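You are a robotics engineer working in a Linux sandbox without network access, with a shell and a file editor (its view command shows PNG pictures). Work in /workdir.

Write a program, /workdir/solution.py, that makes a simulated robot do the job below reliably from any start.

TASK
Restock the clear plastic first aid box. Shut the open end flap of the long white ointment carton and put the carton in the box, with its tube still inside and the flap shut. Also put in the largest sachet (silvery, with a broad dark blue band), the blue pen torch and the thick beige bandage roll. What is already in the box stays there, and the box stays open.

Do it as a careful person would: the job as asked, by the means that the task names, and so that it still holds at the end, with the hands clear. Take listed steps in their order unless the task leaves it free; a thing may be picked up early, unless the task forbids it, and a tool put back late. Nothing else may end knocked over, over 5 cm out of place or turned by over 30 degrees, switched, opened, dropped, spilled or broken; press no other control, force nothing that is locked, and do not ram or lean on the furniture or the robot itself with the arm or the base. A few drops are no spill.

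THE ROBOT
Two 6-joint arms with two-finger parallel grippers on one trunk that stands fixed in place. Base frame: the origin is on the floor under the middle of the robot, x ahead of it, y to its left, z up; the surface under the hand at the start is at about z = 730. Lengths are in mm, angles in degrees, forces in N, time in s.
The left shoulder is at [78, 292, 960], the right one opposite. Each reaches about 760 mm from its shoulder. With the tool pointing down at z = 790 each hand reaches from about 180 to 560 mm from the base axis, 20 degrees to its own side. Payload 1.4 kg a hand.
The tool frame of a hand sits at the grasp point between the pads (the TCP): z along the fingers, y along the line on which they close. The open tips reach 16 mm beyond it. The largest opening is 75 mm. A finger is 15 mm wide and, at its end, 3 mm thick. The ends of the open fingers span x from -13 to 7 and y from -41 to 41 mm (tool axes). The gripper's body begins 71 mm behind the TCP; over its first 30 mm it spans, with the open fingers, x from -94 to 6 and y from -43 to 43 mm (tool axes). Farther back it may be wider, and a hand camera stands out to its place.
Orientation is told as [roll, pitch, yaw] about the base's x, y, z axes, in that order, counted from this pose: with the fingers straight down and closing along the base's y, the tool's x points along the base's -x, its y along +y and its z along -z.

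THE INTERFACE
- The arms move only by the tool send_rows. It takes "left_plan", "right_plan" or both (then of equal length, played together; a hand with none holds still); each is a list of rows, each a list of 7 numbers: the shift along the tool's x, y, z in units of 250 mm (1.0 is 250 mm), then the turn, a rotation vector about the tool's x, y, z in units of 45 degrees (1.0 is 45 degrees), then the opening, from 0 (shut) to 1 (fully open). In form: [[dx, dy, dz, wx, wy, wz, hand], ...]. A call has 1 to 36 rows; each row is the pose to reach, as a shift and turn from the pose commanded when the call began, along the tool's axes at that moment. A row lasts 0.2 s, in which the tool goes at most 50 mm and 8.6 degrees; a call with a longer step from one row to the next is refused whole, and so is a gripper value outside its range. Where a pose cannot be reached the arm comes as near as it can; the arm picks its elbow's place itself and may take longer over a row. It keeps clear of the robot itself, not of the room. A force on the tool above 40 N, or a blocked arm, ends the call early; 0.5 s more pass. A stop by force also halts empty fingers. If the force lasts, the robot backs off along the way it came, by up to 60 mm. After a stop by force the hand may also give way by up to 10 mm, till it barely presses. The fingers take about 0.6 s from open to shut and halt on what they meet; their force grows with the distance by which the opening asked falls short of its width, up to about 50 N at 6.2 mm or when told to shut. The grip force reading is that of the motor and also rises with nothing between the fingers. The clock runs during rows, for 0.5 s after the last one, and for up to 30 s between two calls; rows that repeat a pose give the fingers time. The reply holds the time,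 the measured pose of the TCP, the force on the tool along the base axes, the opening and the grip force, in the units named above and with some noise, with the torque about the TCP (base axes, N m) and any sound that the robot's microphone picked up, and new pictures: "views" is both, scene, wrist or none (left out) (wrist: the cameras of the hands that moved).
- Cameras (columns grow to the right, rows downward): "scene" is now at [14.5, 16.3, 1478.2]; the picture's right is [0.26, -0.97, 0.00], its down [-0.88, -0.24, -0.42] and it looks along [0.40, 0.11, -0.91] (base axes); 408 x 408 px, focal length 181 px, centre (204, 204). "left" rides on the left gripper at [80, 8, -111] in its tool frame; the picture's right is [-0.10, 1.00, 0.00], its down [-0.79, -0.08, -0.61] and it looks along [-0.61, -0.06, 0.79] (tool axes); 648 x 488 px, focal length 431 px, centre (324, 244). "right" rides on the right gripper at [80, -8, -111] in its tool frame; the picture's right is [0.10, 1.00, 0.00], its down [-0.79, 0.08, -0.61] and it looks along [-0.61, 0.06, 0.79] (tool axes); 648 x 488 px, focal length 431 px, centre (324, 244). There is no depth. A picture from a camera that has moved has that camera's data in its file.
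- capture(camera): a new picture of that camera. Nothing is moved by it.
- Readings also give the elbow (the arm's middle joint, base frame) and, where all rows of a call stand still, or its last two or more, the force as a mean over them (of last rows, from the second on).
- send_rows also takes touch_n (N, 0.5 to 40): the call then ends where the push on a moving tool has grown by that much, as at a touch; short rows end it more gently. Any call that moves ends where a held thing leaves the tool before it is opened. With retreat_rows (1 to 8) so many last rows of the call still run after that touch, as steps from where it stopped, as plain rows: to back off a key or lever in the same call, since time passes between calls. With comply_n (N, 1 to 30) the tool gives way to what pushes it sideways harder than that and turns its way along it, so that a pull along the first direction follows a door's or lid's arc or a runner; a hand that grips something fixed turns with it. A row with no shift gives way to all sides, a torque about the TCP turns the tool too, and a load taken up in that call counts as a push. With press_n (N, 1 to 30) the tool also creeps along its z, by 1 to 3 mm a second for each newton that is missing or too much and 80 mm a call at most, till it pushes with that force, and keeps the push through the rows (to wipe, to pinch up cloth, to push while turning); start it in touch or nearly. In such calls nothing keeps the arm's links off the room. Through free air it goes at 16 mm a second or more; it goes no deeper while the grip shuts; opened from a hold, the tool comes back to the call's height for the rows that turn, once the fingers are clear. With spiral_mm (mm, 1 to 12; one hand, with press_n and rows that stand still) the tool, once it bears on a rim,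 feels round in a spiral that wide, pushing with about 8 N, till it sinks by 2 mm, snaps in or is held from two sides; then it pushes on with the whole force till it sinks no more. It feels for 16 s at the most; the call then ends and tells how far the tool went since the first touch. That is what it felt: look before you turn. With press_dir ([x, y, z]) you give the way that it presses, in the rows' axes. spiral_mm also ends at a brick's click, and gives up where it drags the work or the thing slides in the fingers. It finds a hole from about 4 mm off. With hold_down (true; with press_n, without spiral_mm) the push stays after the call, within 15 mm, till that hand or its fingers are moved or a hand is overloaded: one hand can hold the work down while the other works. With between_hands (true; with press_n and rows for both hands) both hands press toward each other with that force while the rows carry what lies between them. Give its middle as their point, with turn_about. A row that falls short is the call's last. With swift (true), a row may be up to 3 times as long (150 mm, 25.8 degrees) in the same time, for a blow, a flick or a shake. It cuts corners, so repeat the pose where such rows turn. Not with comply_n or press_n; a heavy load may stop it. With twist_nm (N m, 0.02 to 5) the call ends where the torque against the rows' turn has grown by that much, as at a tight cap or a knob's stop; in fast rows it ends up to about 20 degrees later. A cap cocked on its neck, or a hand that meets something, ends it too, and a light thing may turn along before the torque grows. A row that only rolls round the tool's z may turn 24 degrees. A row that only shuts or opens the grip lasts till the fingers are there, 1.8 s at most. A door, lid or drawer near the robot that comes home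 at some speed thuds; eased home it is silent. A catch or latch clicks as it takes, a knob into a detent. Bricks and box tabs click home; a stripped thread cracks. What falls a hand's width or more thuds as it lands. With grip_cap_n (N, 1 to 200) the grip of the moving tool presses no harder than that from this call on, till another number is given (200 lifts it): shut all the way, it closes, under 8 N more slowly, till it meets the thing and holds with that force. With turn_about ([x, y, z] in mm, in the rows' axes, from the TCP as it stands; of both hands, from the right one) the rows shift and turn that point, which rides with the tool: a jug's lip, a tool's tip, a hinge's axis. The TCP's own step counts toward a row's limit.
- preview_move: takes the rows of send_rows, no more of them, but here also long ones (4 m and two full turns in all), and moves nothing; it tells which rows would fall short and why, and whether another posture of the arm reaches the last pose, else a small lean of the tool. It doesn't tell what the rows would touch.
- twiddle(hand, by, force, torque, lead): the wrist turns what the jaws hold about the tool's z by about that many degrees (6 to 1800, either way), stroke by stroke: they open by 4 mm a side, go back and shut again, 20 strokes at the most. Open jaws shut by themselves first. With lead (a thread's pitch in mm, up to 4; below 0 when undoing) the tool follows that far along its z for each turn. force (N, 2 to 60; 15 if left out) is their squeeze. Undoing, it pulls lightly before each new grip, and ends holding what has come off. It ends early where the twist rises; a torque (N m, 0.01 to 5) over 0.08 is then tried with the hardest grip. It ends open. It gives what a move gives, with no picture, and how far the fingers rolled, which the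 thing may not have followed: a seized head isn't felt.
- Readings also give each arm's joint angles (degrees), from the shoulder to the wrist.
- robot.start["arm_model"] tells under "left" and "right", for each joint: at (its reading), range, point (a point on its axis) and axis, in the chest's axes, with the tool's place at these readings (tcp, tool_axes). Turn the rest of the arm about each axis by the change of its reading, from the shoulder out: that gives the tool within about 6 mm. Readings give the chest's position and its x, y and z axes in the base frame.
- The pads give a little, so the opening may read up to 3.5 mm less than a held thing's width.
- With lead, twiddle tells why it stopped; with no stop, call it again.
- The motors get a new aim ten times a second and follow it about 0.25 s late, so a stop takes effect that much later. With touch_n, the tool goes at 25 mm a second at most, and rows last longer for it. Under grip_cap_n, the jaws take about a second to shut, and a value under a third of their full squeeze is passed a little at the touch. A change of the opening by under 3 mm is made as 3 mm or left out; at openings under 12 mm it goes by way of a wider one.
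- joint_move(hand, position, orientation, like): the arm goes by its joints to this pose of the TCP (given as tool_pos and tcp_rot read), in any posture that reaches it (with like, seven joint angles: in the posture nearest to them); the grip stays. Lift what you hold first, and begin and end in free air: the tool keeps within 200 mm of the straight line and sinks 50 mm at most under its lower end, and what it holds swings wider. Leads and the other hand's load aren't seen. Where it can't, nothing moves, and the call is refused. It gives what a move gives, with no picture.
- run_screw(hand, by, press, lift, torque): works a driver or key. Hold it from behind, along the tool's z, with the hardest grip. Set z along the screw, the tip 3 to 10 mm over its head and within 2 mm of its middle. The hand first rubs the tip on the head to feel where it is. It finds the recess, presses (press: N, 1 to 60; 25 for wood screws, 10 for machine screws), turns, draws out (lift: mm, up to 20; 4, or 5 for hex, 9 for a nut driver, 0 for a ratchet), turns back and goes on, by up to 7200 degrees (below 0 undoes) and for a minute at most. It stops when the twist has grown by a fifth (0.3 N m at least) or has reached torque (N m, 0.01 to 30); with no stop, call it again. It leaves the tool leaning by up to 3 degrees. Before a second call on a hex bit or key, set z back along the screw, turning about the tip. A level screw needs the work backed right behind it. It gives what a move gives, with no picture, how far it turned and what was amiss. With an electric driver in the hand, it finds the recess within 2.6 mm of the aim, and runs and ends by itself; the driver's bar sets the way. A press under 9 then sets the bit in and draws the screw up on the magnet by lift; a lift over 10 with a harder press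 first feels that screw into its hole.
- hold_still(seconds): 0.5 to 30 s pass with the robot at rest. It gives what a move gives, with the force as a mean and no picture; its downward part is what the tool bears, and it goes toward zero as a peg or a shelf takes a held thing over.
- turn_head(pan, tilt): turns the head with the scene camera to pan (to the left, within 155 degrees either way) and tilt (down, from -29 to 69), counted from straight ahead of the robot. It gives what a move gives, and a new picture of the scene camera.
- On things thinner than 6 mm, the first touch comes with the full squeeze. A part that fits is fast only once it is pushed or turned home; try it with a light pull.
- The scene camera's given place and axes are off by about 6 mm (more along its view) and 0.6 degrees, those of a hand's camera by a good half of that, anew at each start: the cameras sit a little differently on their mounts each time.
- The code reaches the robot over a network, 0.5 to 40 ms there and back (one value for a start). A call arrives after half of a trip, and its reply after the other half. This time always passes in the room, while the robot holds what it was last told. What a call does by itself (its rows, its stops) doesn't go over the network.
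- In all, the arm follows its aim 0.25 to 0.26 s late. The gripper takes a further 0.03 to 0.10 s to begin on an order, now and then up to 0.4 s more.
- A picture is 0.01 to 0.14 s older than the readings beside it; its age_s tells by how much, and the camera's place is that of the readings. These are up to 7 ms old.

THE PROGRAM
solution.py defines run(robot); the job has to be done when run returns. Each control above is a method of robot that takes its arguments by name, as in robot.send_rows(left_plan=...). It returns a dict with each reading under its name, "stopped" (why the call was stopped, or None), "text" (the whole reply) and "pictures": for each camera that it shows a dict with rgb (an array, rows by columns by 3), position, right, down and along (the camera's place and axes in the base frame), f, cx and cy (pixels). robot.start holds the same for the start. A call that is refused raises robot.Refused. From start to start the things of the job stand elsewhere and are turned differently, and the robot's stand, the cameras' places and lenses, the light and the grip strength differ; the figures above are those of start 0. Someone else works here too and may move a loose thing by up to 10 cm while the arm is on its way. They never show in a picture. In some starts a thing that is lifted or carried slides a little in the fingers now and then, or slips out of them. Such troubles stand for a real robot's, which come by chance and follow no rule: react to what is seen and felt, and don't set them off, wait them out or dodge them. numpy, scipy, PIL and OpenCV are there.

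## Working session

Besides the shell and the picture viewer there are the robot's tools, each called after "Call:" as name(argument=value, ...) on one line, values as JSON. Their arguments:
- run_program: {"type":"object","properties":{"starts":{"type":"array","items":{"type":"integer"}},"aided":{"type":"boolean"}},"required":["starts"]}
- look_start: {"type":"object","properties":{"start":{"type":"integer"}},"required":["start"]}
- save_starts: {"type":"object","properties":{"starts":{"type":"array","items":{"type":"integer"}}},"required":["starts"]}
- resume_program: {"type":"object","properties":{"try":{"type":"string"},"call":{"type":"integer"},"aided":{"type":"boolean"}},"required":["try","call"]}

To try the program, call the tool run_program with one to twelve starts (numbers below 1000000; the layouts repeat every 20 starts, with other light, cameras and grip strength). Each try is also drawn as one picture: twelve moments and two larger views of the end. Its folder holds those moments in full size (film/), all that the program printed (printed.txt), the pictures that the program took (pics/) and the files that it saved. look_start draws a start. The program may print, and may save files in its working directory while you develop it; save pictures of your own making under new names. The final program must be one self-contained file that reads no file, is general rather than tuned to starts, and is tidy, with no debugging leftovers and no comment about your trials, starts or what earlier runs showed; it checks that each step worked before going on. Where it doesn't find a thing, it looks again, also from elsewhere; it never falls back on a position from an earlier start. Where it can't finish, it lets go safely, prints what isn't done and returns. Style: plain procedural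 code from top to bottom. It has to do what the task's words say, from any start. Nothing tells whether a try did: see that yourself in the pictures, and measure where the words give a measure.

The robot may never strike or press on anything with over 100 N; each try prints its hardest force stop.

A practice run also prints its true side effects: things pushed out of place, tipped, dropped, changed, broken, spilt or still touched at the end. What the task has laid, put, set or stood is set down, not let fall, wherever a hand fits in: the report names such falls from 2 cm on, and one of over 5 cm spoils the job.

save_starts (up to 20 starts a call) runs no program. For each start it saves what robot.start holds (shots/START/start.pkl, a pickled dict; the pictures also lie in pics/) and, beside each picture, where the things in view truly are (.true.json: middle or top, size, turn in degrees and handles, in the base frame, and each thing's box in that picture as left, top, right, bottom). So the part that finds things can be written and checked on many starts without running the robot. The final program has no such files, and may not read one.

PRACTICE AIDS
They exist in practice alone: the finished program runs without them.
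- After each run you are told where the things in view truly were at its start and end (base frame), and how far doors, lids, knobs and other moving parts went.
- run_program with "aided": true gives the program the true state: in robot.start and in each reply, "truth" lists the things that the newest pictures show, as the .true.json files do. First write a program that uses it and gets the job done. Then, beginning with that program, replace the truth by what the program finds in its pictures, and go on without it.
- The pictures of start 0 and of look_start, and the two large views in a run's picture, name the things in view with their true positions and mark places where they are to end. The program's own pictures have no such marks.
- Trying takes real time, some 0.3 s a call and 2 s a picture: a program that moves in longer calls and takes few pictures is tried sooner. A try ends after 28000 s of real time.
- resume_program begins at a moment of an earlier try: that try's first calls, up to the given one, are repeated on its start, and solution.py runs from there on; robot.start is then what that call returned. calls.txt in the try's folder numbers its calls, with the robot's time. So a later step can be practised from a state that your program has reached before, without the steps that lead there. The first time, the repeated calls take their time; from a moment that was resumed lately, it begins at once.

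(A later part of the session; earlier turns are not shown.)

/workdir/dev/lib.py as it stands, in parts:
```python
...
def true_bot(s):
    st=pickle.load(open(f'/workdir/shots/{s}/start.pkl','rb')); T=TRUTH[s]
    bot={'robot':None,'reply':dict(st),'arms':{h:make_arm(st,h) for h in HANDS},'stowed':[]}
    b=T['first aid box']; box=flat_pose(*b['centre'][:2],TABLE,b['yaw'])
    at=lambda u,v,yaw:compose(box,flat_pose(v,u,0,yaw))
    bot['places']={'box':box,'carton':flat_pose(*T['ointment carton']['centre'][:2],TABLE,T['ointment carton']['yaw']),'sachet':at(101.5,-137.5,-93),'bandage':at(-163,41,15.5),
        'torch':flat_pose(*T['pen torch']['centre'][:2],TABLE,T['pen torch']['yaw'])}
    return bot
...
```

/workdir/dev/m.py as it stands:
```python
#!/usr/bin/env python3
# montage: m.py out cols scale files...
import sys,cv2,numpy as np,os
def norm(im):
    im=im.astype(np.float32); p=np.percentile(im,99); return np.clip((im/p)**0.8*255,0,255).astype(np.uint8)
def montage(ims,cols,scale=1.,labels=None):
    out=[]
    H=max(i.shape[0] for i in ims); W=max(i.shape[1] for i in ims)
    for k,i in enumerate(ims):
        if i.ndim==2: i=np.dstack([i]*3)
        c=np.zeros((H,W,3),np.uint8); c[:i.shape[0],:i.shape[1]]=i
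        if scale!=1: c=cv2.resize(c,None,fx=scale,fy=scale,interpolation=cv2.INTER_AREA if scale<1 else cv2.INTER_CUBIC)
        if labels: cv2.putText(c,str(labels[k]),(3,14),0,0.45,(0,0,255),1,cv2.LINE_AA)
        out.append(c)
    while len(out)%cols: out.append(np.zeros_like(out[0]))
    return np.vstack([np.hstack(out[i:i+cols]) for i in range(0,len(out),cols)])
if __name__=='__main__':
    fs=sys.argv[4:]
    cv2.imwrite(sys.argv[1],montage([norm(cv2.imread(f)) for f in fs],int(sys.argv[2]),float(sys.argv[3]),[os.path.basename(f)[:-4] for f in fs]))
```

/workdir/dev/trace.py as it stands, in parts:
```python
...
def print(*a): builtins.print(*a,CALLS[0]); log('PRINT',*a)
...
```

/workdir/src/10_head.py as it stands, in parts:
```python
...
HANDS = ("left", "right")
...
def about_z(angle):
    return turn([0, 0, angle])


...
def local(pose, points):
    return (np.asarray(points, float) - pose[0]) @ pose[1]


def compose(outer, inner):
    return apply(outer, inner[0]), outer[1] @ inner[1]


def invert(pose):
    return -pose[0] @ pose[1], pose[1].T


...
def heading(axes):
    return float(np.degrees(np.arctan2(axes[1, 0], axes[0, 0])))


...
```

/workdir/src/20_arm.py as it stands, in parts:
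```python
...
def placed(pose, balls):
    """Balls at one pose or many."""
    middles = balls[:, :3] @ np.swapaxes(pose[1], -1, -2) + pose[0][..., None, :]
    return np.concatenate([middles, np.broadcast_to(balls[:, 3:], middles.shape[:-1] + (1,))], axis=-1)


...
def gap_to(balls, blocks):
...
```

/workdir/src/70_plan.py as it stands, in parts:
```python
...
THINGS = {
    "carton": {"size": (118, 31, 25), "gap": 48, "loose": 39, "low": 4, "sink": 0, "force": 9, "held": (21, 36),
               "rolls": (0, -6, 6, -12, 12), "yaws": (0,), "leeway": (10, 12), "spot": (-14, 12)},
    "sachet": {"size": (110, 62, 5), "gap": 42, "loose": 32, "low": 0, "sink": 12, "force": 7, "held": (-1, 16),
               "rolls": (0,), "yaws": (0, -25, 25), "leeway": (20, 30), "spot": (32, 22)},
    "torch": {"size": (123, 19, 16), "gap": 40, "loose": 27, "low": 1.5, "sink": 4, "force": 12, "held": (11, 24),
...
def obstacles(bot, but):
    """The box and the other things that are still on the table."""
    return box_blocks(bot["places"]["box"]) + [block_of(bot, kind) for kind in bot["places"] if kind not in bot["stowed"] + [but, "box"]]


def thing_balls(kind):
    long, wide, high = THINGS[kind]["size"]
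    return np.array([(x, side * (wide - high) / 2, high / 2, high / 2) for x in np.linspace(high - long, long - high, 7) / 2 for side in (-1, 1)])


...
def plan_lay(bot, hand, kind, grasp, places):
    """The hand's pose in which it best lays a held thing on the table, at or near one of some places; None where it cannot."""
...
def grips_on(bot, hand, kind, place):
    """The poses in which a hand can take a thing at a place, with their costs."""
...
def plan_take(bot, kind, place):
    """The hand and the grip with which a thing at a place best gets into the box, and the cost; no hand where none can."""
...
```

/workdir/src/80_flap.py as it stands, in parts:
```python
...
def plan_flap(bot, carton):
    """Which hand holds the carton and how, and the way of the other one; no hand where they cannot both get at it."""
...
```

Call:
run_program(starts=[0,1,7,12], aided=true)

```text
start 0: the program ran to its end; ended at 412 s after 251 calls; force stops 0; side effects: pen torch was dropped, not set down; pen torch was let fall 6 cm into its place; picture: runs/022_start0/film.png
truly, at the start (base frame, mm): carton flap middle [283.0, 47.0, 758.0], turned to 100.0 degrees (shut 0.0, open 150.0); ointment carton middle [334.0, 96.0, 742.0], turned -136.0 degrees; first aid box middle [492.0, 18.0, 770.0], turned -44.0 degrees; rehydration salts sachet middle [469.0, 187.0, 732.0]; pen torch middle [257.0, -93.0, 738.0], turned -53.0 degrees; crepe bandage middle [409.0, -129.0, 750.0]; torch key middle [271.0, -112.0, 748.0], slid to -0.0 (shut 0.0, open 2.0); surgical tape roll middle [402.0, -6.0, 757.0], turned 45.0 degrees; blister pack middle [198.0, -226.0, 732.0], turned -45.0 degrees; bottle cap middle [432.0, -15.0, 750.0], turned 46.0 degrees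; antiseptic bottle middle [460.0, -43.0, 750.0], turned 46.0 degrees; gauze bandage middle [467.0, 51.0, 751.0]; gauze swab middle [480.0, 18.0, 757.0], its own corners [[437.0, -2.0, 769.0], [500.0, -26.0, 751.0], [525.0, 37.0, 750.0], [463.0, 62.0, 771.0]], 100% lying open; clear plastic bag middle [502.0, 35.0, 761.0]; first aid lid middle [492.0, 18.0, 736.0], turned 136.0 degrees; cotton wool roll middle [547.0, 71.0, 753.0]
truly, at the end (base frame, mm): carton flap middle [540.0, 64.0, 754.0], turned to 0.6 degrees (shut 0.0, open 150.0); ointment carton middle [493.0, 28.0, 765.0], turned 38.0 degrees; first aid box middle [492.0, 18.0, 770.0], turned -44.0 degrees; rehydration salts sachet middle [465.0, 161.0, 737.0]; pen torch middle [433.0, 18.0, 780.0], turned -119.0 degrees; crepe bandage middle [543.0, 7.0, 756.0]; Wednesday lid middle [180.0, -420.0, 754.0], turned to -0.0 degrees (shut 0.0, open 125.0); Thursday lid middle [199.0, -438.0, 754.0], turned to -0.0 degrees (shut 0.0, open 125.0); Friday lid middle [218.0, -455.0, 754.0], turned to -0.0 degrees (shut 0.0, open 125.0); pill box middle [199.0, -437.0, 741.0], turned -43.0 degrees; blister pack middle [198.0, -226.0, 732.0], turned -45.0 degrees; Saturday lid middle [237.0, -473.0, 754.0], turned to -0.0 degrees (shut 0.0, open 125.0); Sunday lid middle [256.0, -491.0, 754.0], turned to -0.0 degrees (shut 0.0, open 125.0); steel gallipot middle [180.0, -569.0, 748.0], turned -45.0 degrees; inspection card middle [-57.0, -417.0, 730.0], its own corners [[-124.0, -410.0, 730.0], [-42.0, -484.0, 730.0], [11.0, -424.0, 730.0], [-71.0, -351.0, 730.0]], 100% lying open; lid middle [-131.0, -491.0, 859.0], turned 35.0 degrees
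truly, parts that move: carton flap turns from 0 (shut) to 150 (open) degrees: 100 at the start, 0 to 100 on the way, 0.6 at the end; torch key slides from 0 (shut) to 2 (open) mm: -0 at the start, -0 to -0 on the way, -0 at the end; Thursday lid turns from 0 (shut) to 125 (open) degrees: -0 at the start, -0 to -0 on the way, -0 at the end; Friday lid turns from 0 (shut) to 125 (open) degrees: -0 at the start, -0 to -0 on the way, -0 at the end; Saturday lid turns from 0 (shut) to 125 (open) degrees: -0 at the start, -0 to -0 on the way, -0 at the end; Sunday lid turns from 0 (shut) to 125 (open) degrees: -0 at the start, -0 to -0 on the way, -0 at the end; Tuesday lid turns from 0 (shut) to 125 (open) degrees: -0 at the start, -0 to -0 on the way, -0 at the end; Monday lid turns from 0 (shut) to 125 (open) degrees: -0 at the start, -0 to -0 on the way, -0 at the end
FAULT carton [0, 1] [336.5  93.2 821.8] [-163.2  -50.8   91.8] 107
Looking again, since a hand was stopped: the held thing left the tool 107
changed (np.int64(3), np.int64(0)) 111
FAULT sachet [1, 2] [468.1 150.6 852.6] [-109.5   82.4  122.6] 171
Looking again, since a hand was stopped: the held thing left the tool 171
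changed (np.int64(0), np.int64(0)) 174
seek sachet 176
seek sachet 184
seek sachet 192
FAULT torch [1, 2] [428.5  11.8 859.5] [-40.5 -44.3 129.5] 222
Looking again, since a hand was stopped: the held thing left the tool 222
FAULT bandage [1, 2] [504.7 -22.  880. ] [ 37.5 -15.  150. ] 246
Looking again, since a hand was stopped: the held thing left the tool 246
Not done: the sachet was not seen to arrive in the box. 251

start 1: the program ran to its end; ended at 455 s after 302 calls; force stops 0; side effects: pen torch was dropped, not set down; pen torch was let fall 7 cm into its place; picture: runs/022_start1/film.png
truly, at the start (base frame, mm): carton flap middle [267.0, 183.0, 758.0], turned to 100.0 degrees (shut 0.0, open 150.0); ointment carton middle [268.0, 254.0, 742.0], turned -91.0 degrees; first aid box middle [436.0, 311.0, 770.0], turned 1.0 degrees; rehydration salts sachet middle [300.0, 414.0, 732.0]; pen torch middle [271.0, -16.0, 738.0], turned -18.0 degrees; crepe bandage middle [480.0, 148.0, 750.0]; torch key middle [294.0, -24.0, 748.0], slid to -0.0 (shut 0.0, open 2.0); gauze bandage middle [394.0, 317.0, 751.0]; clear plastic bag middle [430.0, 329.0, 761.0]; cotton wool roll middle [437.0, 388.0, 753.0]; gauze swab middle [427.0, 302.0, 757.0], its own corners [[410.0, 257.0, 769.0], [472.0, 285.0, 751.0], [445.0, 347.0, 750.0], [383.0, 321.0, 771.0]], 100% lying open; surgical tape roll middle [389.0, 230.0, 757.0], turned 90.0 degrees; blister pack middle [400.0, -70.0, 732.0], turned 0.0 degrees; bottle cap middle [416.0, 245.0, 750.0], turned 91.0 degrees; first aid lid middle [436.0, 310.0, 736.0], turned -179.0 degrees; antiseptic bottle middle [455.0, 245.0, 750.0], turned 91.0 degrees
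truly, at the end (base frame, mm): carton flap middle [435.0, 378.0, 749.0], turned to -0.0 degrees (shut 0.0, open 150.0); ointment carton middle [422.0, 319.0, 752.0], turned 78.0 degrees; first aid box middle [432.0, 311.0, 770.0], turned 1.0 degrees; rehydration salts sachet middle [475.0, 329.0, 745.0]; pen torch middle [390.0, 287.0, 779.0], turned -81.0 degrees; crepe bandage middle [462.0, 320.0, 770.0]; lid middle [355.0, -490.0, 859.0], turned 80.0 degrees; rubber stamp middle [250.0, -425.0, 769.0], turned 80.0 degrees; hand gel pump bottle middle [260.0, -515.0, 818.0], turned 100.0 degrees; torch key middle [394.0, 265.0, 791.0], slid to -0.0 (shut 0.0, open 2.0); contents list middle [285.0, -245.0, 731.0], its own corners [[238.0, -322.0, 730.0], [343.0, -315.0, 730.0], [332.0, -168.0, 730.0], [228.0, -175.0, 731.0]], 100% lying open; gauze bandage middle [381.0, 317.0, 751.0]; medicine bottle middle [355.0, -490.0, 798.0], turned 80.0 degrees; inspection card middle [355.0, -385.0, 730.0], its own corners [[302.0, -428.0, 730.0], [412.0, -422.0, 730.0], [408.0, -342.0, 730.0], [298.0, -348.0, 730.0]], 100% lying open; surgical tape roll middle [386.0, 232.0, 757.0], turned 91.0 degrees; clear plastic bag middle [423.0, 329.0, 746.0]
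truly, parts that move: carton flap turns from 0 (shut) to 150 (open) degrees: 100 at the start, 0 to 100 on the way, -0 at the end; torch key slides from 0 (shut) to 2 (open) mm: -0 at the start, -0 to -0 on the way, -0 at the end; tweezer arm turns from 0 (shut) to 2 (open) degrees: -0 at the start, -0 to -0 on the way, -0 at the end; Monday lid turns from 0 (shut) to 125 (open) degrees: -0 at the start, -0 to -0 on the way, -0 at the end; Tuesday lid turns from 0 (shut) to 125 (open) degrees: -0 at the start, -0 to -0 on the way, -0 at the end; Wednesday lid turns from 0 (shut) to 125 (open) degrees: -0 at the start, -0 to -0 on the way, -0 at the end; Thursday lid turns from 0 (shut) to 125 (open) degrees: -0 at the start, -0 to -0 on the way, -0 at the end
FAULT carton [0, 1] [264.1 257.8 842.5] [-163.8  -52.7  112.5] 108
Looking again, since a hand was stopped: the held thing left the tool 108
changed (np.int64(5), np.int64(16)) 111
FAULT sachet [0, 1] [298.6 418.  778.5] [-127.9  107.3   48.5] 169
Looking again, since a hand was stopped: the held thing left the tool 169
changed (np.int64(0), np.int64(0)) 173
FAULT torch [1, 2] [389.1 288.3 853.2] [-38.6 -23.2 123.2] 233
Looking again, since a hand was stopped: the held thing left the tool 233
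FAULT bandage [0, 1] [474.8 137.  858.8] [  45.8 -175.3  128.8] 255
Looking again, since a hand was stopped: the held thing left the tool 255
changed (np.int64(8), np.int64(139)) 258
seek box 293

start 7: the program ran to its end; ended at 562 s after 376 calls; force stops 0; side effects: none; picture: runs/022_start7/film.png
truly, at the start (base frame, mm): carton flap middle [283.0, 47.0, 758.0], turned to 100.0 degrees (shut 0.0, open 150.0); ointment carton middle [334.0, 96.0, 742.0], turned -136.0 degrees; first aid box middle [492.0, 18.0, 770.0], turned -44.0 degrees; rehydration salts sachet middle [469.0, 187.0, 732.0]; pen torch middle [292.0, -89.0, 738.0], turned -161.0 degrees; crepe bandage middle [409.0, -129.0, 750.0]; torch key middle [270.0, -96.0, 748.0], slid to -0.0 (shut 0.0, open 2.0); surgical tape roll middle [402.0, -6.0, 757.0], turned 45.0 degrees; bottle cap middle [432.0, -15.0, 750.0], turned 46.0 degrees; blister pack middle [198.0, -226.0, 732.0], turned -45.0 degrees; antiseptic bottle middle [460.0, -43.0, 750.0], turned 46.0 degrees; gauze bandage middle [467.0, 51.0, 751.0]; gauze swab middle [480.0, 18.0, 757.0], its own corners [[437.0, -2.0, 769.0], [500.0, -26.0, 751.0], [525.0, 37.0, 750.0], [463.0, 62.0, 771.0]], 100% lying open; clear plastic bag middle [502.0, 35.0, 761.0]; first aid lid middle [492.0, 18.0, 736.0], turned 136.0 degrees; cotton wool roll middle [547.0, 71.0, 753.0]
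truly, at the end (base frame, mm): carton flap middle [440.0, -2.0, 753.0], turned to 0.1 degrees (shut 0.0, open 150.0); ointment carton middle [498.0, 13.0, 753.0], turned -166.0 degrees; first aid box middle [492.0, 17.0, 770.0], turned -44.0 degrees; rehydration salts sachet middle [527.0, 57.0, 770.0]; pen torch middle [487.0, 45.0, 779.0], turned 46.0 degrees; crepe bandage middle [411.0, -113.0, 754.0]; Thursday lid middle [199.0, -438.0, 754.0], turned to -0.0 degrees (shut 0.0, open 125.0); Friday lid middle [218.0, -455.0, 754.0], turned to -0.0 degrees (shut 0.0, open 125.0); blister pack middle [198.0, -226.0, 732.0], turned -45.0 degrees; pill box middle [199.0, -437.0, 741.0], turned -43.0 degrees; Saturday lid middle [237.0, -473.0, 754.0], turned to -0.0 degrees (shut 0.0, open 125.0); Sunday lid middle [256.0, -491.0, 754.0], turned to -0.0 degrees (shut 0.0, open 125.0); steel gallipot middle [180.0, -569.0, 748.0], turned -45.0 degrees; inspection card middle [-57.0, -417.0, 730.0], its own corners [[-124.0, -410.0, 730.0], [-42.0, -484.0, 730.0], [11.0, -424.0, 730.0], [-71.0, -351.0, 730.0]], 100% lying open; lid middle [-131.0, -491.0, 859.0], turned 35.0 degrees; medicine cup middle [-4.0, -583.0, 751.0], turned -45.0 degrees
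truly, parts that move: carton flap turns from 0 (shut) to 150 (open) degrees: 100 at the start, 0 to 100 on the way, 0.1 at the end; torch key slides from 0 (shut) to 2 (open) mm: -0 at the start, -0 to -0 on the way, -0 at the end; Thursday lid turns from 0 (shut) to 125 (open) degrees: -0 at the start, -0 to -0 on the way, -0 at the end; Friday lid turns from 0 (shut) to 125 (open) degrees: -0 at the start, -0 to -0 on the way, -0 at the end; Saturday lid turns from 0 (shut) to 125 (open) degrees: -0 at the start, -0 to -0 on the way, -0 at the end; Sunday lid turns from 0 (shut) to 125 (open) degrees: -0 at the start, -0 to -0 on the way, -0 at the end; Monday lid turns from 0 (shut) to 125 (open) degrees: -0 at the start, -0 to -0 on the way, -0 at the end; Tuesday lid turns from 0 (shut) to 125 (open) degrees: -0 at the start, -0 to -0 on the way, -0 at the end
FAULT carton [1, 2] [394.   85.4 867.1] [-116.5   -9.6  137.1] 108
Looking again, since a hand was stopped: the held thing left the tool 108
changed (np.int64(3), np.int64(296)) 111
FAULT sachet [1, 2] [503.   72.1 873.3] [-30.6  58.8 143.3] 170
Looking again, since a hand was stopped: the held thing left the tool 170
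seek sachet 195
FAULT torch [0, 1] [279.  -90.8 778.4] [ -71.4 -215.1   48.4] 275
Looking again, since a hand was stopped: the held thing left the tool 275
changed (np.int64(1), np.int64(0)) 279
Looking again, since the torch is no longer where it was 285
FAULT bandage [0, 1] [ 382.6 -149.6  789.2] [  43.2 -182.4   59.2] 347
Looking again, since a hand was stopped: the held thing left the tool 347
changed (np.int64(0), np.int64(0)) 352
Looking again, since no hand can get at the bandage 355
Looking again, since no hand can get at the bandage 357
Looking again, since no hand can get at the bandage 359
Looking again, since no hand can get at the bandage 361
Looking again, since no hand can get at the bandage 363
Looking again, since no hand can get at the bandage 365
Looking again, since no hand can get at the bandage 367
Looking again, since no hand can get at the bandage 369
Looking again, since no hand can get at the bandage 371
Looking again, since no hand can get at the bandage 373
Looking again, since no hand can get at the bandage 375
Not done: the sachet was not seen to arrive in the box. 376
Not done: the bandage was not seen to arrive in the box. 376

start 12: the program ran to its end; ended at 556 s after 361 calls; force stops 0; side effects: none; picture: runs/022_start12/film.png
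truly, at the start (base frame, mm): carton flap middle [367.0, 83.0, 758.0], turned to 100.0 degrees (shut 0.0, open 150.0); ointment carton middle [368.0, 154.0, 742.0], turned -91.0 degrees; first aid box middle [536.0, 211.0, 770.0], turned 1.0 degrees; rehydration salts sachet middle [400.0, 314.0, 732.0]; pen torch middle [367.0, -190.0, 738.0], turned -70.0 degrees; crepe bandage middle [580.0, 48.0, 750.0]; surgical tape roll middle [489.0, 130.0, 757.0], turned 90.0 degrees; torch key middle [374.0, -213.0, 748.0], slid to -0.0 (shut 0.0, open 2.0); gauze bandage middle [494.0, 217.0, 751.0]; bottle cap middle [516.0, 145.0, 750.0], turned 91.0 degrees; gauze swab middle [527.0, 202.0, 757.0], its own corners [[510.0, 157.0, 769.0], [572.0, 185.0, 751.0], [545.0, 247.0, 750.0], [483.0, 221.0, 771.0]], 100% lying open; clear plastic bag middle [530.0, 229.0, 761.0]; first aid lid middle [536.0, 210.0, 736.0], turned -179.0 degrees; cotton wool roll middle [537.0, 288.0, 753.0]; antiseptic bottle middle [555.0, 145.0, 750.0], turned 91.0 degrees; blister pack middle [500.0, -170.0, 732.0], turned 0.0 degrees
truly, at the end (base frame, mm): carton flap middle [540.0, 277.0, 750.0], turned to -0.0 degrees (shut 0.0, open 150.0); ointment carton middle [525.0, 219.0, 750.0], turned 75.0 degrees; first aid box middle [534.0, 212.0, 770.0], turned 1.0 degrees; rehydration salts sachet middle [573.0, 238.0, 748.0]; pen torch middle [503.0, 224.0, 770.0], turned -90.0 degrees; crepe bandage middle [549.0, 179.0, 778.0]; contents list middle [385.0, -345.0, 731.0], its own corners [[338.0, -422.0, 730.0], [443.0, -415.0, 730.0], [432.0, -268.0, 730.0], [328.0, -275.0, 731.0]], 100% lying open; rubber stamp middle [350.0, -525.0, 769.0], turned 80.0 degrees; hand gel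 pump bottle middle [360.0, -615.0, 818.0], turned 100.0 degrees; gauze bandage middle [482.0, 218.0, 751.0]; torch key middle [502.0, 201.0, 781.0], slid to -0.0 (shut 0.0, open 2.0); lid middle [455.0, -590.0, 859.0], turned 80.0 degrees; blister pack middle [495.0, -310.0, 732.0], turned 14.0 degrees; inspection card middle [455.0, -485.0, 730.0], its own corners [[402.0, -528.0, 730.0], [512.0, -522.0, 730.0], [508.0, -442.0, 730.0], [398.0, -448.0, 730.0]], 100% lying open; cotton wool roll middle [536.0, 300.0, 753.0]; surgical tape roll middle [487.0, 131.0, 757.0], turned 90.0 degrees
truly, parts that move: carton flap turns from 0 (shut) to 150 (open) degrees: 100 at the start, 0 to 100 on the way, -0 at the end; torch key slides from 0 (shut) to 2 (open) mm: -0 at the start, -0 to -0 on the way, -0 at the end; Monday lid turns from 0 (shut) to 125 (open) degrees: -0 at the start, -0 to -0 on the way, -0 at the end; Tuesday lid turns from 0 (shut) to 125 (open) degrees: -0 at the start, -0 to -0 on the way, -0 at the end; tweezer arm turns from 0 (shut) to 2 (open) degrees: -0 at the start, -0 to -0 on the way, -0 at the end; Wednesday lid turns from 0 (shut) to 125 (open) degrees: -0 at the start, -0 to -0 on the way, -0 at the end; Thursday lid turns from 0 (shut) to 125 (open) degrees: -0 at the start, -0 to -0 on the way, -0 at the end
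FAULT carton [0, 1] [375.2 155.5 823.3] [-162.6  -55.4   93.3] 108
Looking again, since a hand was stopped: the held thing left the tool 108
changed (np.int64(9), np.int64(0)) 112
FAULT sachet [0, 1] [404.5 315.5 805.5] [-129.2  103.8   75.5] 170
Looking again, since a hand was stopped: the held thing left the tool 170
Looking again, since the sachet is no longer where it was 183
Looking again, since the torch is no longer where it was 228
FAULT torch [1, 2] [512.2  27.3 841.6] [ -29.  -187.1  111.6] 255
Looking again, since a hand was stopped: the held thing left the tool 255
changed (np.int64(0), np.int64(0)) 259
Looking again, since the torch is no longer where it was 275
Looking again, since the torch is no longer where it was 291
FAULT bandage [1, 2] [568.3 131.1 870.2] [ 29.8 -84.9 140.2] 356
Looking again, since a hand was stopped: the held thing left the tool 356
```

```bash
cd /workdir && grep -vE "play|TEXT" runs/022_start0/log.txt | sed -n '/FAULT sachet/,/STATE torch/p' | cut -c1-150; echo ------; grep -vE "play|TEXT" runs/022_start7/log.txt | sed -n '/FAULT sachet/,/STATE torch/p' | cut -c1-150; echo -----;  grep -vE "play|TEXT" runs/022_start7/log.txt | sed -n '/FAULT bandage/,/^357 PRINT/p' | cut -c1-150
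```

```text
171 PRINT FAULT sachet [1, 2] [468.1 150.6 852.6] [-109.5   82.4  122.6]
171 PRINT Looking again, since a hand was stopped: the held thing left the tool
172    hold 14.0 l tcp [468.1 150.6 852.6] F [-3.8  1.1 -0.8] w 14.0 g 0.1
172    rise l tcp [468.1 150.6 852.6] F [-3.8  1.1 -0.8] w 14.0 g 0.1 
172    rise r tcp [ 214.6 -329.3  991. ] F [ 0.2  0.8 -2.2] w 14.0 g 0.0 
174  changed 0 0
174 == STATE sachet clock 259.4
176   refine sachet 1 fit 0.60 [463.7 205.2 730. ] 10.5 d [0.7 0.7]
176   refine sachet 1 fit 0.58 [466.6 156.  730. ] -169.0 d [ 0.  -0.7]
176   refine sachet 1 fit -0.11 [456.7 147.4 730. ] 166.1 d [9.3 8. ]
176  spot sachet False [468.1 151.9 836.4] 161.1
176  SEEK sachet
182   refine sachet 3 fit 0.67 [466.8 155.3 730. ] -171.0 d [-1.3 -0.7]
182   refine sachet 3 fit 0.58 [464.7 204.  730. ] 9.5 d [2.7 0. ]
182   refine sachet 3 fit 0.37 [459.9 148.4 730. ] 166.1 d [6.7 6. ]
182  spot sachet True [466.8 155.3 730. ] -171.0
184   refine sachet 1 fit 0.59 [462.4 203.6 730. ] 10.5 d [0.7 0.7]
184   refine sachet 1 fit 0.58 [465.3 154.3 730. ] -169.0 d [ 0.  -0.7]
184   refine sachet 1 fit 0.58 [465.6 154.4 730. ] -169.0 d [1.3 0.7]
184  spot sachet False [466.8 155.3 730. ] -171.0
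184  SEEK sachet
190   refine sachet 3 fit 0.68 [467.5 155.4 730. ] -171.5 d [-0.7  0. ]
190   refine sachet 3 fit 0.58 [465.3 204.1 730. ] 9.5 d [ 2.  -0.7]
190   refine sachet 3 fit 0.68 [467.5 155.4 730. ] -171.5 d [-0.7  0. ]
190  spot sachet True [467.5 155.4 730. ] -171.5
192   refine sachet 1 fit 0.58 [461.9 202.2 730. ] 10.5 d [-0.7 -0.7]
192   refine sachet 1 fit 0.57 [465.4 153.7 730. ] -169.5 d [ 0.7 -0. ]
192   refine sachet 1 fit 0.57 [465.  153.7 730. ] -169.5 d [2.7 1.3]
192  spot sachet False [467.5 155.4 730. ] -171.5
192  SEEK sachet
198   refine sachet 3 fit 0.67 [466.8 155.3 730. ] -171.5 d [ 0.7 -0. ]
198   refine sachet 3 fit 0.58 [465.3 204.1 730. ] 9.5 d [ 1.3 -0.7]
198   refine sachet 3 fit 0.67 [467.5 155.4 730. ] -171.0 d [0. 0.]
198  spot sachet True [466.8 155.3 730. ] -171.5
198  located sachet False shut True
198    rise l tcp [288.1  45.  909.5] F [-1.   6.  -1.2] w 74.6 g 0.0 
198    rise r tcp [ 214.6 -329.3  991. ] F [-0.1  1.6 -1.8] w 14.0 g 0.0 
198 == STATE torch clock 308.0
------
170 PRINT FAULT sachet [1, 2] [503.   72.1 873.3] [-30.6  58.8 143.3]
170 PRINT Looking again, since a hand was stopped: the held thing left the tool
170    rise l tcp [503.   72.1 873.3] F [-3.8  2.4 -0.6] w 0.0 g 18.7 
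170  set_down [-134.2  107.3    0. ] -93.5 tilt 0
171    above l tcp [462.9 181.7 852.1] F [-2.9 -0.8 -1.6] w 0.0 g 19.3
189    lower -3.0 l tcp [463.7 178.3 743.1] F [-2.8  1.7  5.7] w 0.0 g 19.0
190    hold 32 l tcp [472.5 172.3 744.8] F [-3.2 -0.1  4.1] w 32.0 g 0.0
191    rise l tcp [464.5 179.1 842.3] F [-0.5 -1.1 -1.8] w 32.0 g 0.0 
191    rise l tcp [464.5 179.1 842.3] F [-0.5 -1.1 -1.8] w 32.0 g 0.0 
191    rise r tcp [ 214.6 -330.4  988.4] F [-0.2 -0.2  0.9] w 14.0 g 0.1 
193  changed 2636 0
193 == STATE sachet clock 286.2
195   refine sachet 1 fit 0.26 [541.6 274.3 730. ] 135.0 d [-3.3  2.7]
195   refine sachet 1 fit 0.24 [581.1 303.5 730. ] -45.0 d [ 1.3 -2.7]
195   refine sachet 1 fit 0.03 [458.8 163.3 730. ] -143.6 d [14.  8.]
195  spot sachet False [464.  178.5 727. ] -138.6
195  SEEK sachet
201   refine sachet 3 fit 0.32 [328.  259.9 730. ] -130.0 d [14.  -0.7]
201   refine sachet 3 fit 0.39 [291.2 291.8 730. ] 50.0 d [-14.  -0.]
201   refine sachet 3 fit 0.04 [458.8 163.3 730. ] -143.6 d [14.  8.]
201  spot sachet False [464.  178.5 727. ] -138.6
208   refine sachet 3 fit 0.36 [592.8  85.1 730. ] -15.5 d [-5.3  5.3]
208   refine sachet 3 fit 0.33 [567.6  43.8 730. ] 161.0 d [14. -8.]
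208   refine sachet 3 fit 0.09 [478.3 180.5 730. ] -143.6 d [-12.   8.]
208  spot sachet False [464.  178.5 727. ] -138.6
234   refine sachet 12 fit 0.45 [596.2  75.8 730. ] -20.5 d [-0.7 -2. ]
234   refine sachet 12 fit 0.31 [565.6  45.5 730. ] 165.0 d [14. -8.]
234  spot sachet False [464.  178.5 727. ] -138.6
252   refine sachet 8 fit 0.44 [594.7  73.6 730. ] -19.5 d [-1.3 -4.7]
252   refine sachet 8 fit 0.26 [565.6  45.5 730. ] 165.0 d [14. -8.]
252  spot sachet False [464.  178.5 727. ] -138.6
252  located sachet False shut True
252    rise l tcp [213.4 330.2 991.6] F [2.6 0.  1.4] w 74.9 g 0.1 
252    rise r tcp [ 370.7  -40.4 1056.9] F [3.2 2.  0.1] w 74.6 g 0.0 
252 == STATE torch clock 361.7
-----
347 PRINT FAULT bandage [0, 1] [ 382.6 -149.6  789.2] [  43.2 -182.4   59.2]
347 PRINT Looking again, since a hand was stopped: the held thing left the tool
347    rise l tcp [212.4 330.9 989.8] F [ 1.7 -1.   1.7] w 74.6 g 0.0 
348    hold 14.0 r tcp [ 382.9 -150.2  789.2] F [ 2.5  0.8 -3. ] w 14.0 g 0.0
349    rise r tcp [ 375.  -165.5  858.9] F [-0.3 -0.1 -2.8] w 14.0 g 0.0 
352  changed 0 0
352 == STATE bandage clock 527.7
355   refine bandage 1 fit 0.94 [ 402.9 -117.   730. ] -26.5 d [-0.7  0.7]
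355   refine bandage 1 fit 0.94 [ 402.9 -117.   730. ] 153.5 d [ 0.7 -0.7]
355   refine bandage 1 fit 0.07 [ 389.1 -139.3  730. ] 148.4 d [ 3.3 -8. ]
355  spot bandage True [ 402.9 -117.   730. ] 153.5
355  located bandage True shut True
355  plan_take bandage None None 50.0
355 PRINT Looking again, since no hand can get at the bandage
355    rise l tcp [216.3 331.7 991.4] F [2.7 1.  1. ] w 74.6 g 0.0 
355    rise r tcp [ 378.  -153.4  917.1] F [ 1.5 -1.3  0.2] w 74.9 g 0.1 
355 == STATE bandage clock 533.5
357   refine bandage 1 fit 0.94 [ 401.6 -117.6  730. ] -26.5 d [1.3 0. ]
357   refine bandage 1 fit 0.94 [ 401.6 -117.6  730. ] 153.5 d [-1.3 -0. ]
357   refine bandage 1 fit 0.94 [ 401.4 -117.   730. ] 154.0 d [1.3 0.7]
357  spot bandage True [ 401.6 -117.6  730. ] -26.5
357  located bandage True shut True
357  plan_take bandage None None 50.0
357 PRINT Looking again, since no hand can get at the bandage
```

```bash
cd /workdir && for r in runs/022_*; do echo == $r; grep -E "TRACK|PRINT|SEEK|spot (torch|sachet)" $r/log.txt | sed -n '/sachet/,$p' | awk '{$1=$1};1' | cut -c1-70 | tr '\n' ';' | sed 's/TRACK //g; s/fit //g; s/PRINT Looking again, since//g; s/ 730. //g'; echo; done; grep -h "hold 1.0" runs/02[012]*/log.txt | awk '{print $(NF-2), $NF}' | paste - - | sort -n | tr '\n' ';'; cat dev/t34.py
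```

```text
== runs/022_start0
51 spot sachet True [469.5 184.6] -138.0;58 open carton 0.65 d [-4. 0.7] 0.5;60 open carton 0.68 d [-2. 0.] 0.5;67 open carton 0.71 d [-5.3 -0. ] 0.5;93 carton 0.81 d [-0.7 1.3] -0.5;95 carton 0.81 d [ 0.7 -0.7] -0.5;102 carton 0.74 d [ 0.7 -0. ] -0.5;107 PRINT FAULT carton [0, 1] [336.5 93.2 821.8] [-163.2 -50.8 91.8];107  a hand was stopped: the held thing left;116 carton 0.81 d [-0.7 1.3] 0.5;118 carton 0.82 d [1.3 0. ] -0.5;125 carton 0.74 d [0. 0.7] 0.5;150 spot sachet True [469.5 185.8] -138.5;153 sachet 0.80 d [-0.7 -0. ] 0.5;157 sachet 0.77 d [1.3 0.7] 0.5;165 sachet 0.61 d [1.3 0.7] 1.0;171 PRINT FAULT sachet [1, 2] [468.1 150.6 852.6] [-109.5 82.4 122.6];171  a hand was stopped: the held thing left;176 spot sachet False [468.1 151.9 836.4] 161.1;176 SEEK sachet;182 spot sachet True [466.8 155.3] -171.0;184 spot sachet False [466.8 155.3] -171.0;184 SEEK sachet;190 spot sachet True [467.5 155.4] -171.5;192 spot sachet False [467.5 155.4] -171.5;192 SEEK sachet;198 spot sachet True [466.8 155.3] -171.5;201 spot torch True [252.1 -95.3] -53.5;205 torch 0.84 d [-0. 4.7] 0.5;209 torch 0.79 d [ 0.7 -1.3] 0.5;216 torch 0.69 d [ 1.3 -0.7] 0.5;222 PRINT FAULT torch [1, 2] [428.5 11.8 859.5] [-40.5 -44.3 129.5];222  a hand was stopped: the held thing left;231 bandage 0.87 d [ 1.3 -1.3] -4.5;233 bandage 0.90 d [ 2.7 -0.7] -3.5;240 bandage 0.87 d [ 2. -1.3] -3.0;246 PRINT FAULT bandage [1, 2] [504.7 -22. 880. ] [ 37.5 -15. 150. ];246  a hand was stopped: the held thing left;251 PRINT Not done: the sachet was not seen to arrive in the box.;
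== runs/022_start1
51 spot sachet True [295.7 418.1] -93.0;58 open carton 0.73 d [-4.7 3.3] 0.5;61 open carton 0.69 d [-3.3 1.3] 0.5;68 open carton 0.70 d [-9.3 -0. ] -0.5;94 carton 0.83 d [0.7 2.7] 0.5;96 carton 0.84 d [0. 0.7] 0.5;103 carton 0.84 d [0. 0.7] 0.5;108 PRINT FAULT carton [0, 1] [264.1 257.8 842.5] [-163.8 -52.7 112.5];108  a hand was stopped: the held thing left;116 carton 0.82 d [0.7 3.3] -0.5;120 carton 0.83 d [0. 0.] 0.5;127 carton 0.84 d [0. 0.] -0.5;151 spot sachet True [293.4 420.1] -93.0;154 sachet 0.74 d [-1.3 4.7] 0.5;158 sachet 0.76 d [-0.7 0. ] -0.5;164 sachet 0.74 d [-2.7 0.7] 0.5;169 PRINT FAULT sachet [0, 1] [298.6 418. 778.5] [-127.9 107.3 48.5];169  a hand was stopped: the held thing left;175 spot sachet True [301.7 423.1] -84.0;178 sachet 0.70 d [-2. 2.7] -0.5;182 sachet 0.68 d [-1.3 0.7] -0.5;188 sachet 0.67 d [-0.7 2. ] -2.5;213 spot torch True [264. -13.9] -18.5;217 torch 0.88 d [-0.7 0.7] 0.5;221 torch 0.83 d [-2. -0.7] -0.5;227 torch 0.72 d [-0.7 -0.7] 0.5;233 PRINT FAULT torch [1, 2] [389.1 288.3 853.2] [-38.6 -23.2 123.2];233  a hand was stopped: the held thing left;241 bandage 0.89 d [-0. 5.3] -1.5;243 bandage 0.89 d [2.7 2. ] -1.5;250 bandage 0.86 d [4. 0.7] -5.0;255 PRINT FAULT bandage [0, 1] [474.8 137. 858.8] [ 45.8 -175.3 128.8];255  a hand was stopped: the held thing left;263 bandage 0.90 d [0.7 5.3] -1.5;265 bandage 0.88 d [3.3 1.3] -1.0;272 bandage 0.87 d [ 4.7 -2. ] 5.0;293 SEEK box;
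== runs/022_start12
51 spot sachet True [404.4 318.2] -93.0;58 open carton 0.61 d [0. 0.7] 0.5;60 open carton 0.57 d [-2. 0.7] 0.5;67 open carton 0.37 d [-6. 1.3] 1.0;94 carton 0.77 d [0. 2.] 0.5;96 carton 0.81 d [ 2. -1.3] -0.5;103 carton 0.83 d [-0. -1.3] -0.5;108 PRINT FAULT carton [0, 1] [375.2 155.5 823.3] [-162.6 -55.4 93.3];108  a hand was stopped: the held thing left;117 carton 0.77 d [-1.3 0.7] 0.5;120 carton 0.81 d [-1.3 0.7] 0.5;128 carton 0.83 d [-2. 0.] 0.5;152 spot sachet True [402.7 317.7] -93.0;155 sachet 0.74 d [-1.3 0.7] -0.5;159 sachet 0.76 d [-2. -0.7] 0.5;165 sachet 0.72 d [-2.7 2. ] 0.5;170 PRINT FAULT sachet [0, 1] [404.5 315.5 805.5] [-129.2 103.8 75.5];170  a hand was stopped: the held thing left;176 spot sachet True [403.6 316.] -104.5;179 sachet 0.44 d [3.3 1.3] 5.0;183 sachet 0.29 None;183  the sachet is no longer where it was;186 spot sachet True [402.1 314.4] -105.5;189 sachet 0.30 None;193 sachet 0.30 None;199 sachet 0.47 d [-2.7 -1.3] 5.0;224 spot torch True [ 371. -187.3] -70.0;228 torch -0.03 None;228  the torch is no longer where it was;232 spot torch True [ 436. -169.8] 99.5;236 torch 0.82 d [13.3 -0.7] -0.5;240 torch 0.74 d [14. 2.] -0.5;249 torch 0.73 d [3.3 0.7] 0.5;255 PRINT FAULT torch [1, 2] [512.2 27.3 841.6] [ -29. -187.1 111.6];255  a hand was stopped: the held thing left;261 spot torch True [500.2 27.] -73.0;264 torch 0.78 d [-2. -0.] 0.5;268 torch 0.68 d [-2.7 1.3] 0.5;275 torch 0.26 None;275  the torch is no longer where it was;278 spot torch True [501.3 28.] -73.5;281 torch 0.79 d [-2.7 0.7] 0.5;285 torch 0.61 d [-2. -0.] 0.5;291 torch 0.25 None;291  the torch is no longer where it was;294 spot torch True [502.1 27.6] -73.0;297 torch 0.82 d [-4. -0.] 0.5;301 torch 0.65 d [-2.7 -0. ] 0.5;307 torch 0.28 None;336 bandage 0.90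 d [-4.7 0.7] -4.5;341 bandage 0.88 d [-1.3 1.3] -5.0;350 bandage 1.09 d [8.7 0.7] -3.5;356 PRINT FAULT bandage [1, 2] [568.3 131.1 870.2] [ 29.8 -84.9 140.2];356  a hand was stopped: the held thing left;
== runs/022_start7
51 spot sachet True [465. 180. 730.] -138.5;58 open carton 0.67 d [-2. -2.] 0.5;60 open carton 0.67 d [-2. 0.] 0.5;67 open carton 0.70 d [-4. 0.] -0.5;92 carton 0.82 d [0. 0.] 0.5;94 carton 0.82 d [-0.7 0. ] 0.5;102 carton 0.74 d [0. 0.] 0.5;108 PRINT FAULT carton [1, 2] [394. 85.4 867.1] [-116.5 -9.6 137.1];108  a hand was stopped: the held thing left;116 carton 0.66 d [14. 0.7] -0.5;118 carton 0.67 d [-14. -0.7] -0.5;125 carton 0.62 d [2. 1.3] -1.0;150 spot sachet True [465. 180. 730.] -139.0;153 sachet 0.79 d [-0.7 0. ] 0.5;157 sachet 0.78 d [0. 0.] 0.5;164 sachet 0.72 d [1.3 0.7] -0.5;170 PRINT FAULT sachet [1, 2] [503. 72.1 873.3] [-30.6 58.8 143.3];170  a hand was stopped: the held thing left;195 spot sachet False [464. 178.5 727. ] -138.6;195 SEEK sachet;201 spot sachet False [464. 178.5 727. ] -138.6;208 spot sachet False [464. 178.5 727. ] -138.6;234 spot sachet False [464. 178.5 727. ] -138.6;252 spot sachet False [464. 178.5 727. ] -138.6;254 spot torch True [281.6 -95.9] -162.0;258 torch 0.87 d [-4. -0.7] 0.5;262 torch 0.87 d [-5.3 -0.7] 0.5;270 torch 0.84 d [-4. -0.7] 0.5;275 PRINT FAULT torch [0, 1] [279. -90.8 778.4] [ -71.4 -215.1 48.4];275  a hand was stopped: the held thing left;282 spot torch True [279.3 -94.5] 34.5;285 torch 0.00 None;285  the torch is no longer where it was;288 spot torch True [250.4 -36.5] 41.5;292 torch 0.69 d [ 1.3 -2.7] 0.5;296 torch 0.70 d [1.3 1.3] -0.5;303 torch 0.68 d [1.3 0.7] 0.5;332 bandage 0.88 d [-4. 0.7] -4.5;334 bandage 0.86 d [-2.7 0. ] -3.0;342 bandage 0.84 d [0. 0.] -5.0;347 PRINT FAULT bandage [0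, 1] [ 382.6 -149.6 789.2] [ 43.2 -182.4 59.;347  a hand was stopped: the held thing left;355  no hand can get at the bandage;357  no hand can get at the bandage;359  no hand can get at the bandage;361  no hand can get at the bandage;363  no hand can get at the bandage;365  no hand can get at the bandage;367  no hand can get at the bandage;369  no hand can get at the bandage;371  no hand can get at the bandage;373  no hand can get at the bandage;375  no hand can get at the bandage;376 PRINT Not done: the sachet was not seen to arrive in the box.;376 PRINT Not done: the bandage was not seen to arrive in the box.;
0.0 0.0	7.7 4.6;0.0 0.1	4.3 10.0;1.0 24.0	1.0 23.8;2.0 9.3	2.0 9.0;2.3 50.0	4.3 7.0;2.7 54.8	4.7 7.2;3.5 49.2	5.3 7.4;4.0 19.8	3.8 19.8;4.2 9.3	4.2 9.5;4.3 10.1	0.9 0.0;4.4 7.3	4.4 6.5;4.4 9.0	4.4 8.3;4.6 10.4	4.3 11.0;4.6 6.2	4.6 6.4;5.7 11.1	5.7 10.8;5.9 22.5	6.5 8.7;6.0 6.3	6.0 6.4;6.0 6.5	6.0 6.9;6.1 7.0	6.1 7.1;6.4 7.4	6.4 6.8;6.5 6.4	0.0 18.7;6.9 8.1	6.9 7.7;7.7 4.0	6.5 6.8;8.3 4.2	4.0 19.0;exec(open('dev/lib.py').read())
# Monte-Carlo of the planners with calibrated arms' offsets and moved things
seed=int(sys.argv[1]); rng=np.random.default_rng(seed); N=int(sys.argv[2])
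def free(bot,kind,place):
    balls=placed(place,thing_balls(kind)); u=local(bot['places']['box'],balls[:,:3])
    return gap_to(balls,obstacles(bot,kind))>12 and u[:,0].min()>-205 and u[:,1].max()<250 and np.abs(local(bot['places']['box'],place[0])[:2]/[85,124]).max()>1 and u[:,0].max()<90
for it in range(N):
    s=int(rng.integers(20)); bot=true_bot(s); kind=rng.choice(['flap','carton','sachet','torch','torch','bandage']); k='carton' if kind=='flap' else kind
    for o in THINGS:
        if o==k: break
        del bot['places'][o]
    P=bot['places'][k]
    for _ in range(200):
        a=rng.uniform(0,2*np.pi); Q=(P[0]+rng.uniform(30,100)*np.array([np.cos(a),np.sin(a),0]),about_z(rng.uniform(-25,25))@P[1])
        if free(bot,k,Q): break
    else: continue
    bot['places'][k]=Q; t0=time.time()
    if kind=='flap':
        try: r=plan_flap(bot,Q)[0]
        except Trouble: r=None
        c=0
    else: r,_,c=plan_take(bot,k,Q)
    grab=[h for h in HANDS if r is None and min(grips_on(bot,h,k,Q)[1])<np.inf]
    print(s,kind,Q[0][:2].round(),round(heading(Q[1])),r,'%.1f'%c,grab if r is None else '','%.0fs'%(time.time()-t0),flush=True)
```

```bash
cd /workdir && cat > dev/t49.py <<'EOF'
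exec(open('dev/lib.py').read())
# Monte-Carlo of the planners on moved things: direct plan, fetch, or neither
seed=int(sys.argv[1]); rng=np.random.default_rng(seed); N=int(sys.argv[2]); KINDS=sys.argv[3].split(',')
def free(bot,kind,place):
    balls=placed(place,thing_balls(kind)); u=local(bot['places']['box'],balls[:,:3])
    return gap_to(balls,obstacles(bot,kind))>2 and u[:,0].min()>-245 and u[:,1].max()<250 and np.abs(local(bot['places']['box'],place[0])[:2]/[85,124]).max()>1 and u[:,0].max()<130
def can_fetch(bot,kind):
    place=bot['places'][kind]
    options=[(cost,hand,grip) for hand in HANDS for grip,cost in zip(*grips_on(bot,hand,kind,place)) if cost<np.inf]
    for _,hand,grip in sorted(options,key=lambda o:o[0]):
        if plan_lay(bot,hand,kind,compose(invert(grip),place),[bot['clearing']]): return 'fetch'
    return 'NONE grips %d'%len(options)
for it in range(N):
    s=int(rng.integers(20)); bot=true_bot(s); kind=rng.choice(KINDS); k='carton' if kind=='flap' else kind; bot['clearing']=bot['places']['carton']
    for o in THINGS:
        if o==k: break
        del bot['places'][o]
    P=bot['places'][k]
    for _ in range(200):
        a=rng.uniform(0,2*np.pi); Q=(P[0]+rng.uniform(30,100)*np.array([np.cos(a),np.sin(a),0]),about_z(rng.uniform(-12,12))@P[1])
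        if free(bot,k,Q): break
    else: continue
    bot['places'][k]=Q; t0=time.time()
    r=plan_flap(bot,Q)[0] if kind=='flap' else plan_take(bot,k,Q)[0]
    print(s,kind,Q[0][:2].round(),round(heading(Q[1])),'box',local(bot['places']['box'],Q[0])[:2].round(),'gap %.0f'%gap_to(placed(Q,thing_balls(k)),obstacles(bot,k)),'ok' if r else can_fetch(bot,k),'%.0fs'%(time.time()-t0),flush=True)
EOF
export OMP_NUM_THREADS=1 OPENBLAS_NUM_THREADS=1
(timeout 500 python3 dev/t49.py 1 200 torch > dev/mc_a.txt &); timeout 500 python3 dev/t49.py 2 200 flap,carton,sachet,bandage > dev/mc_b.txt; sleep 3
for f in a b; do awk '{k=$2; n[k]++; if(/NONE/)x[k]++; if(/fetch/)y[k]++} END{for(k in n)print k,n[k],"fetch",y[k]+0,"none",x[k]+0}' dev/mc_$f.txt; done; grep -hE "NONE" dev/mc_?.txt | sort -k2,2 -k1,1n | head -60
```

```text
torch 164 fetch 0 none 11
bandage 48 fetch 0 none 2
sachet 44 fetch 0 none 0
carton 53 fetch 0 none 2
flap 55 fetch 2 none 1
12 bandage [630.  46.] 22 box [  91. -166.] gap 22 NONE grips 0 0s
12 bandage [638.  36.] 27 box [  99. -177.] gap 33 NONE grips 0 0s
2 carton [155. 277.] -84 box [-233.  -80.] gap 90 NONE grips 0 0s
14 carton [374.  53.] -129 box [-109.  -56.] gap 5 NONE grips 0 1s
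2 flap [178. 368.] -97 box [-207.   11.] gap 15 NONE grips 0 0s
0 torch [168. -72.] -57 box [-171. -290.] gap 159 NONE grips 0 0s
2 torch [170.  77.] -96 box [-221. -280.] gap 157 NONE grips 0 0s
2 torch [183.  48.] -77 box [-209. -309.] gap 180 NONE grips 0 0s
3 torch [ 158. -228.] 16 box [-170. -407.] gap 218 NONE grips 0 0s
3 torch [ 175. -234.] 30 box [-154. -400.] gap 206 NONE grips 0 0s
9 torch [ 181. -180.] -79 box [-136. -359.] gap 210 NONE grips 0 0s
9 torch [ 186. -106.] -88 box [-184. -302.] gap 187 NONE grips 0 0s
9 torch [ 188. -118.] -93 box [-174. -309.] gap 182 NONE grips 0 0s
13 torch [ 139. -121.] 89 box [-208. -346.] gap 232 NONE grips 0 0s
13 torch [ 160. -116.] 73 box [-196. -327.] gap 196 NONE grips 0 0s
13 torch [ 178. -119.] 85 box [-180. -316.] gap 189 NONE grips 0 0s
```

```bash
cd /workdir && for r in runs/*start106 runs/*start208 runs/021_start301 runs/021_start302; do echo $r; grep -E "spot torch|torch \[" $r/log.txt | cut -c1-80 | head -5; done; python3 - <<'EOF'
exec(open('dev/lib.py').read())
for s in range(20):
    b=true_bot(s); P=b['places']; print(s,'box',P['box'][0][:2].round(),round(heading(P['box'][1])),'torch',P['torch'][0][:2].round(),round(heading(P['torch'][1])),'rel',local(P['box'],P['torch'][0])[:2].round())
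print(b['arms']['left']['range'])
EOF
```

```text
runs/018_start106
51  spot torch True [ 392.5 -125.   730. ] -19.0
135  spot torch True [ 395.2 -126.9  730. ] -19.0
runs/019_start106
51  spot torch True [ 392.5 -125.   730. ] -19.0
148  spot torch True [ 393.5 -123.6  730. ] -19.0
161  spot torch True [381.8 -55.9 730. ] -25.5
runs/020_start208
51  spot torch True [ 365.1 -108.2  730. ] -82.0
158  spot torch True [ 364.3 -110.1  730. ] -82.0
178  spot torch True [ 338.6 -179.1  730. ] -84.5
186  spot torch True [ 339.3 -189.1  730. ] -83.5
runs/021_start301
51  spot torch True [264.4 -14.8 730. ] -18.5
194  spot torch True [263.1 -14.3 730. ] -18.5
202  spot torch True [332.1  20.9 730. ] -19.5
runs/021_start302
51  spot torch True [206.3  32.6 730. ] -87.0
172  spot torch True [206.9  33.3 730. ] -87.0
178  spot torch True [227.5 112.2 730. ] -87.5
0 box [492.  18.] -44 torch [257. -93.] -53 rel [ -92. -243.]
1 box [436. 311.] 1 torch [271. -16.] -18 rel [-171. -324.]
2 box [386. 361.] 1 torch [214.  31.] -87 rel [-178. -327.]
3 box [563. -53.] -44 torch [ 211. -190.] 18 rel [-158. -343.]
4 box [528.  53.] -44 torch [303. -38.] -93 rel [ -99. -222.]
5 box [528. -17.] -44 torch [266. -24.] 145 rel [-184. -187.]
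6 box [536. 211.] 1 torch [ 397. -135.] -20 rel [-145. -344.]
7 box [492.  18.] -44 torch [292. -89.] -161 rel [ -70. -216.]
8 box [536. 211.] 1 torch [ 362. -110.] -82 rel [-180. -318.]
9 box [528. -17.] -44 torch [ 236. -114.] -90 rel [-143. -273.]
10 box [563. -53.] -44 torch [ 374. -211.] 100 rel [ -26. -245.]
11 box [528. -17.] -44 torch [ 268. -148.] -109 rel [ -96. -275.]
12 box [536. 211.] 1 torch [ 367. -190.] -70 rel [-176. -398.]
13 box [528. -17.] -44 torch [210. -66.] 83 rel [-195. -256.]
14 box [492.  18.] -44 torch [ 324. -104.] 58 rel [ -36. -204.]
15 box [492. -53.] -44 torch [ 233. -119.] -1 rel [-140. -227.]
16 box [436. 311.] 1 torch [293. -53.] 175 rel [-149. -361.]
17 box [563. -53.] -44 torch [ 219. -120.] -5 rel [-201. -287.]
18 box [536. 211.] 1 torch [ 321. -148.] -77 rel [-221. -355.]
19 box [528. -88.] -44 torch [ 281. -238.] -89 rel [ -73. -279.]
[[-148.  173.]
 [ -88.  118.]
 [   2.  175.]
 [ -88.   88.]
 [   2.  178.]
 [-118.  118.]]
```

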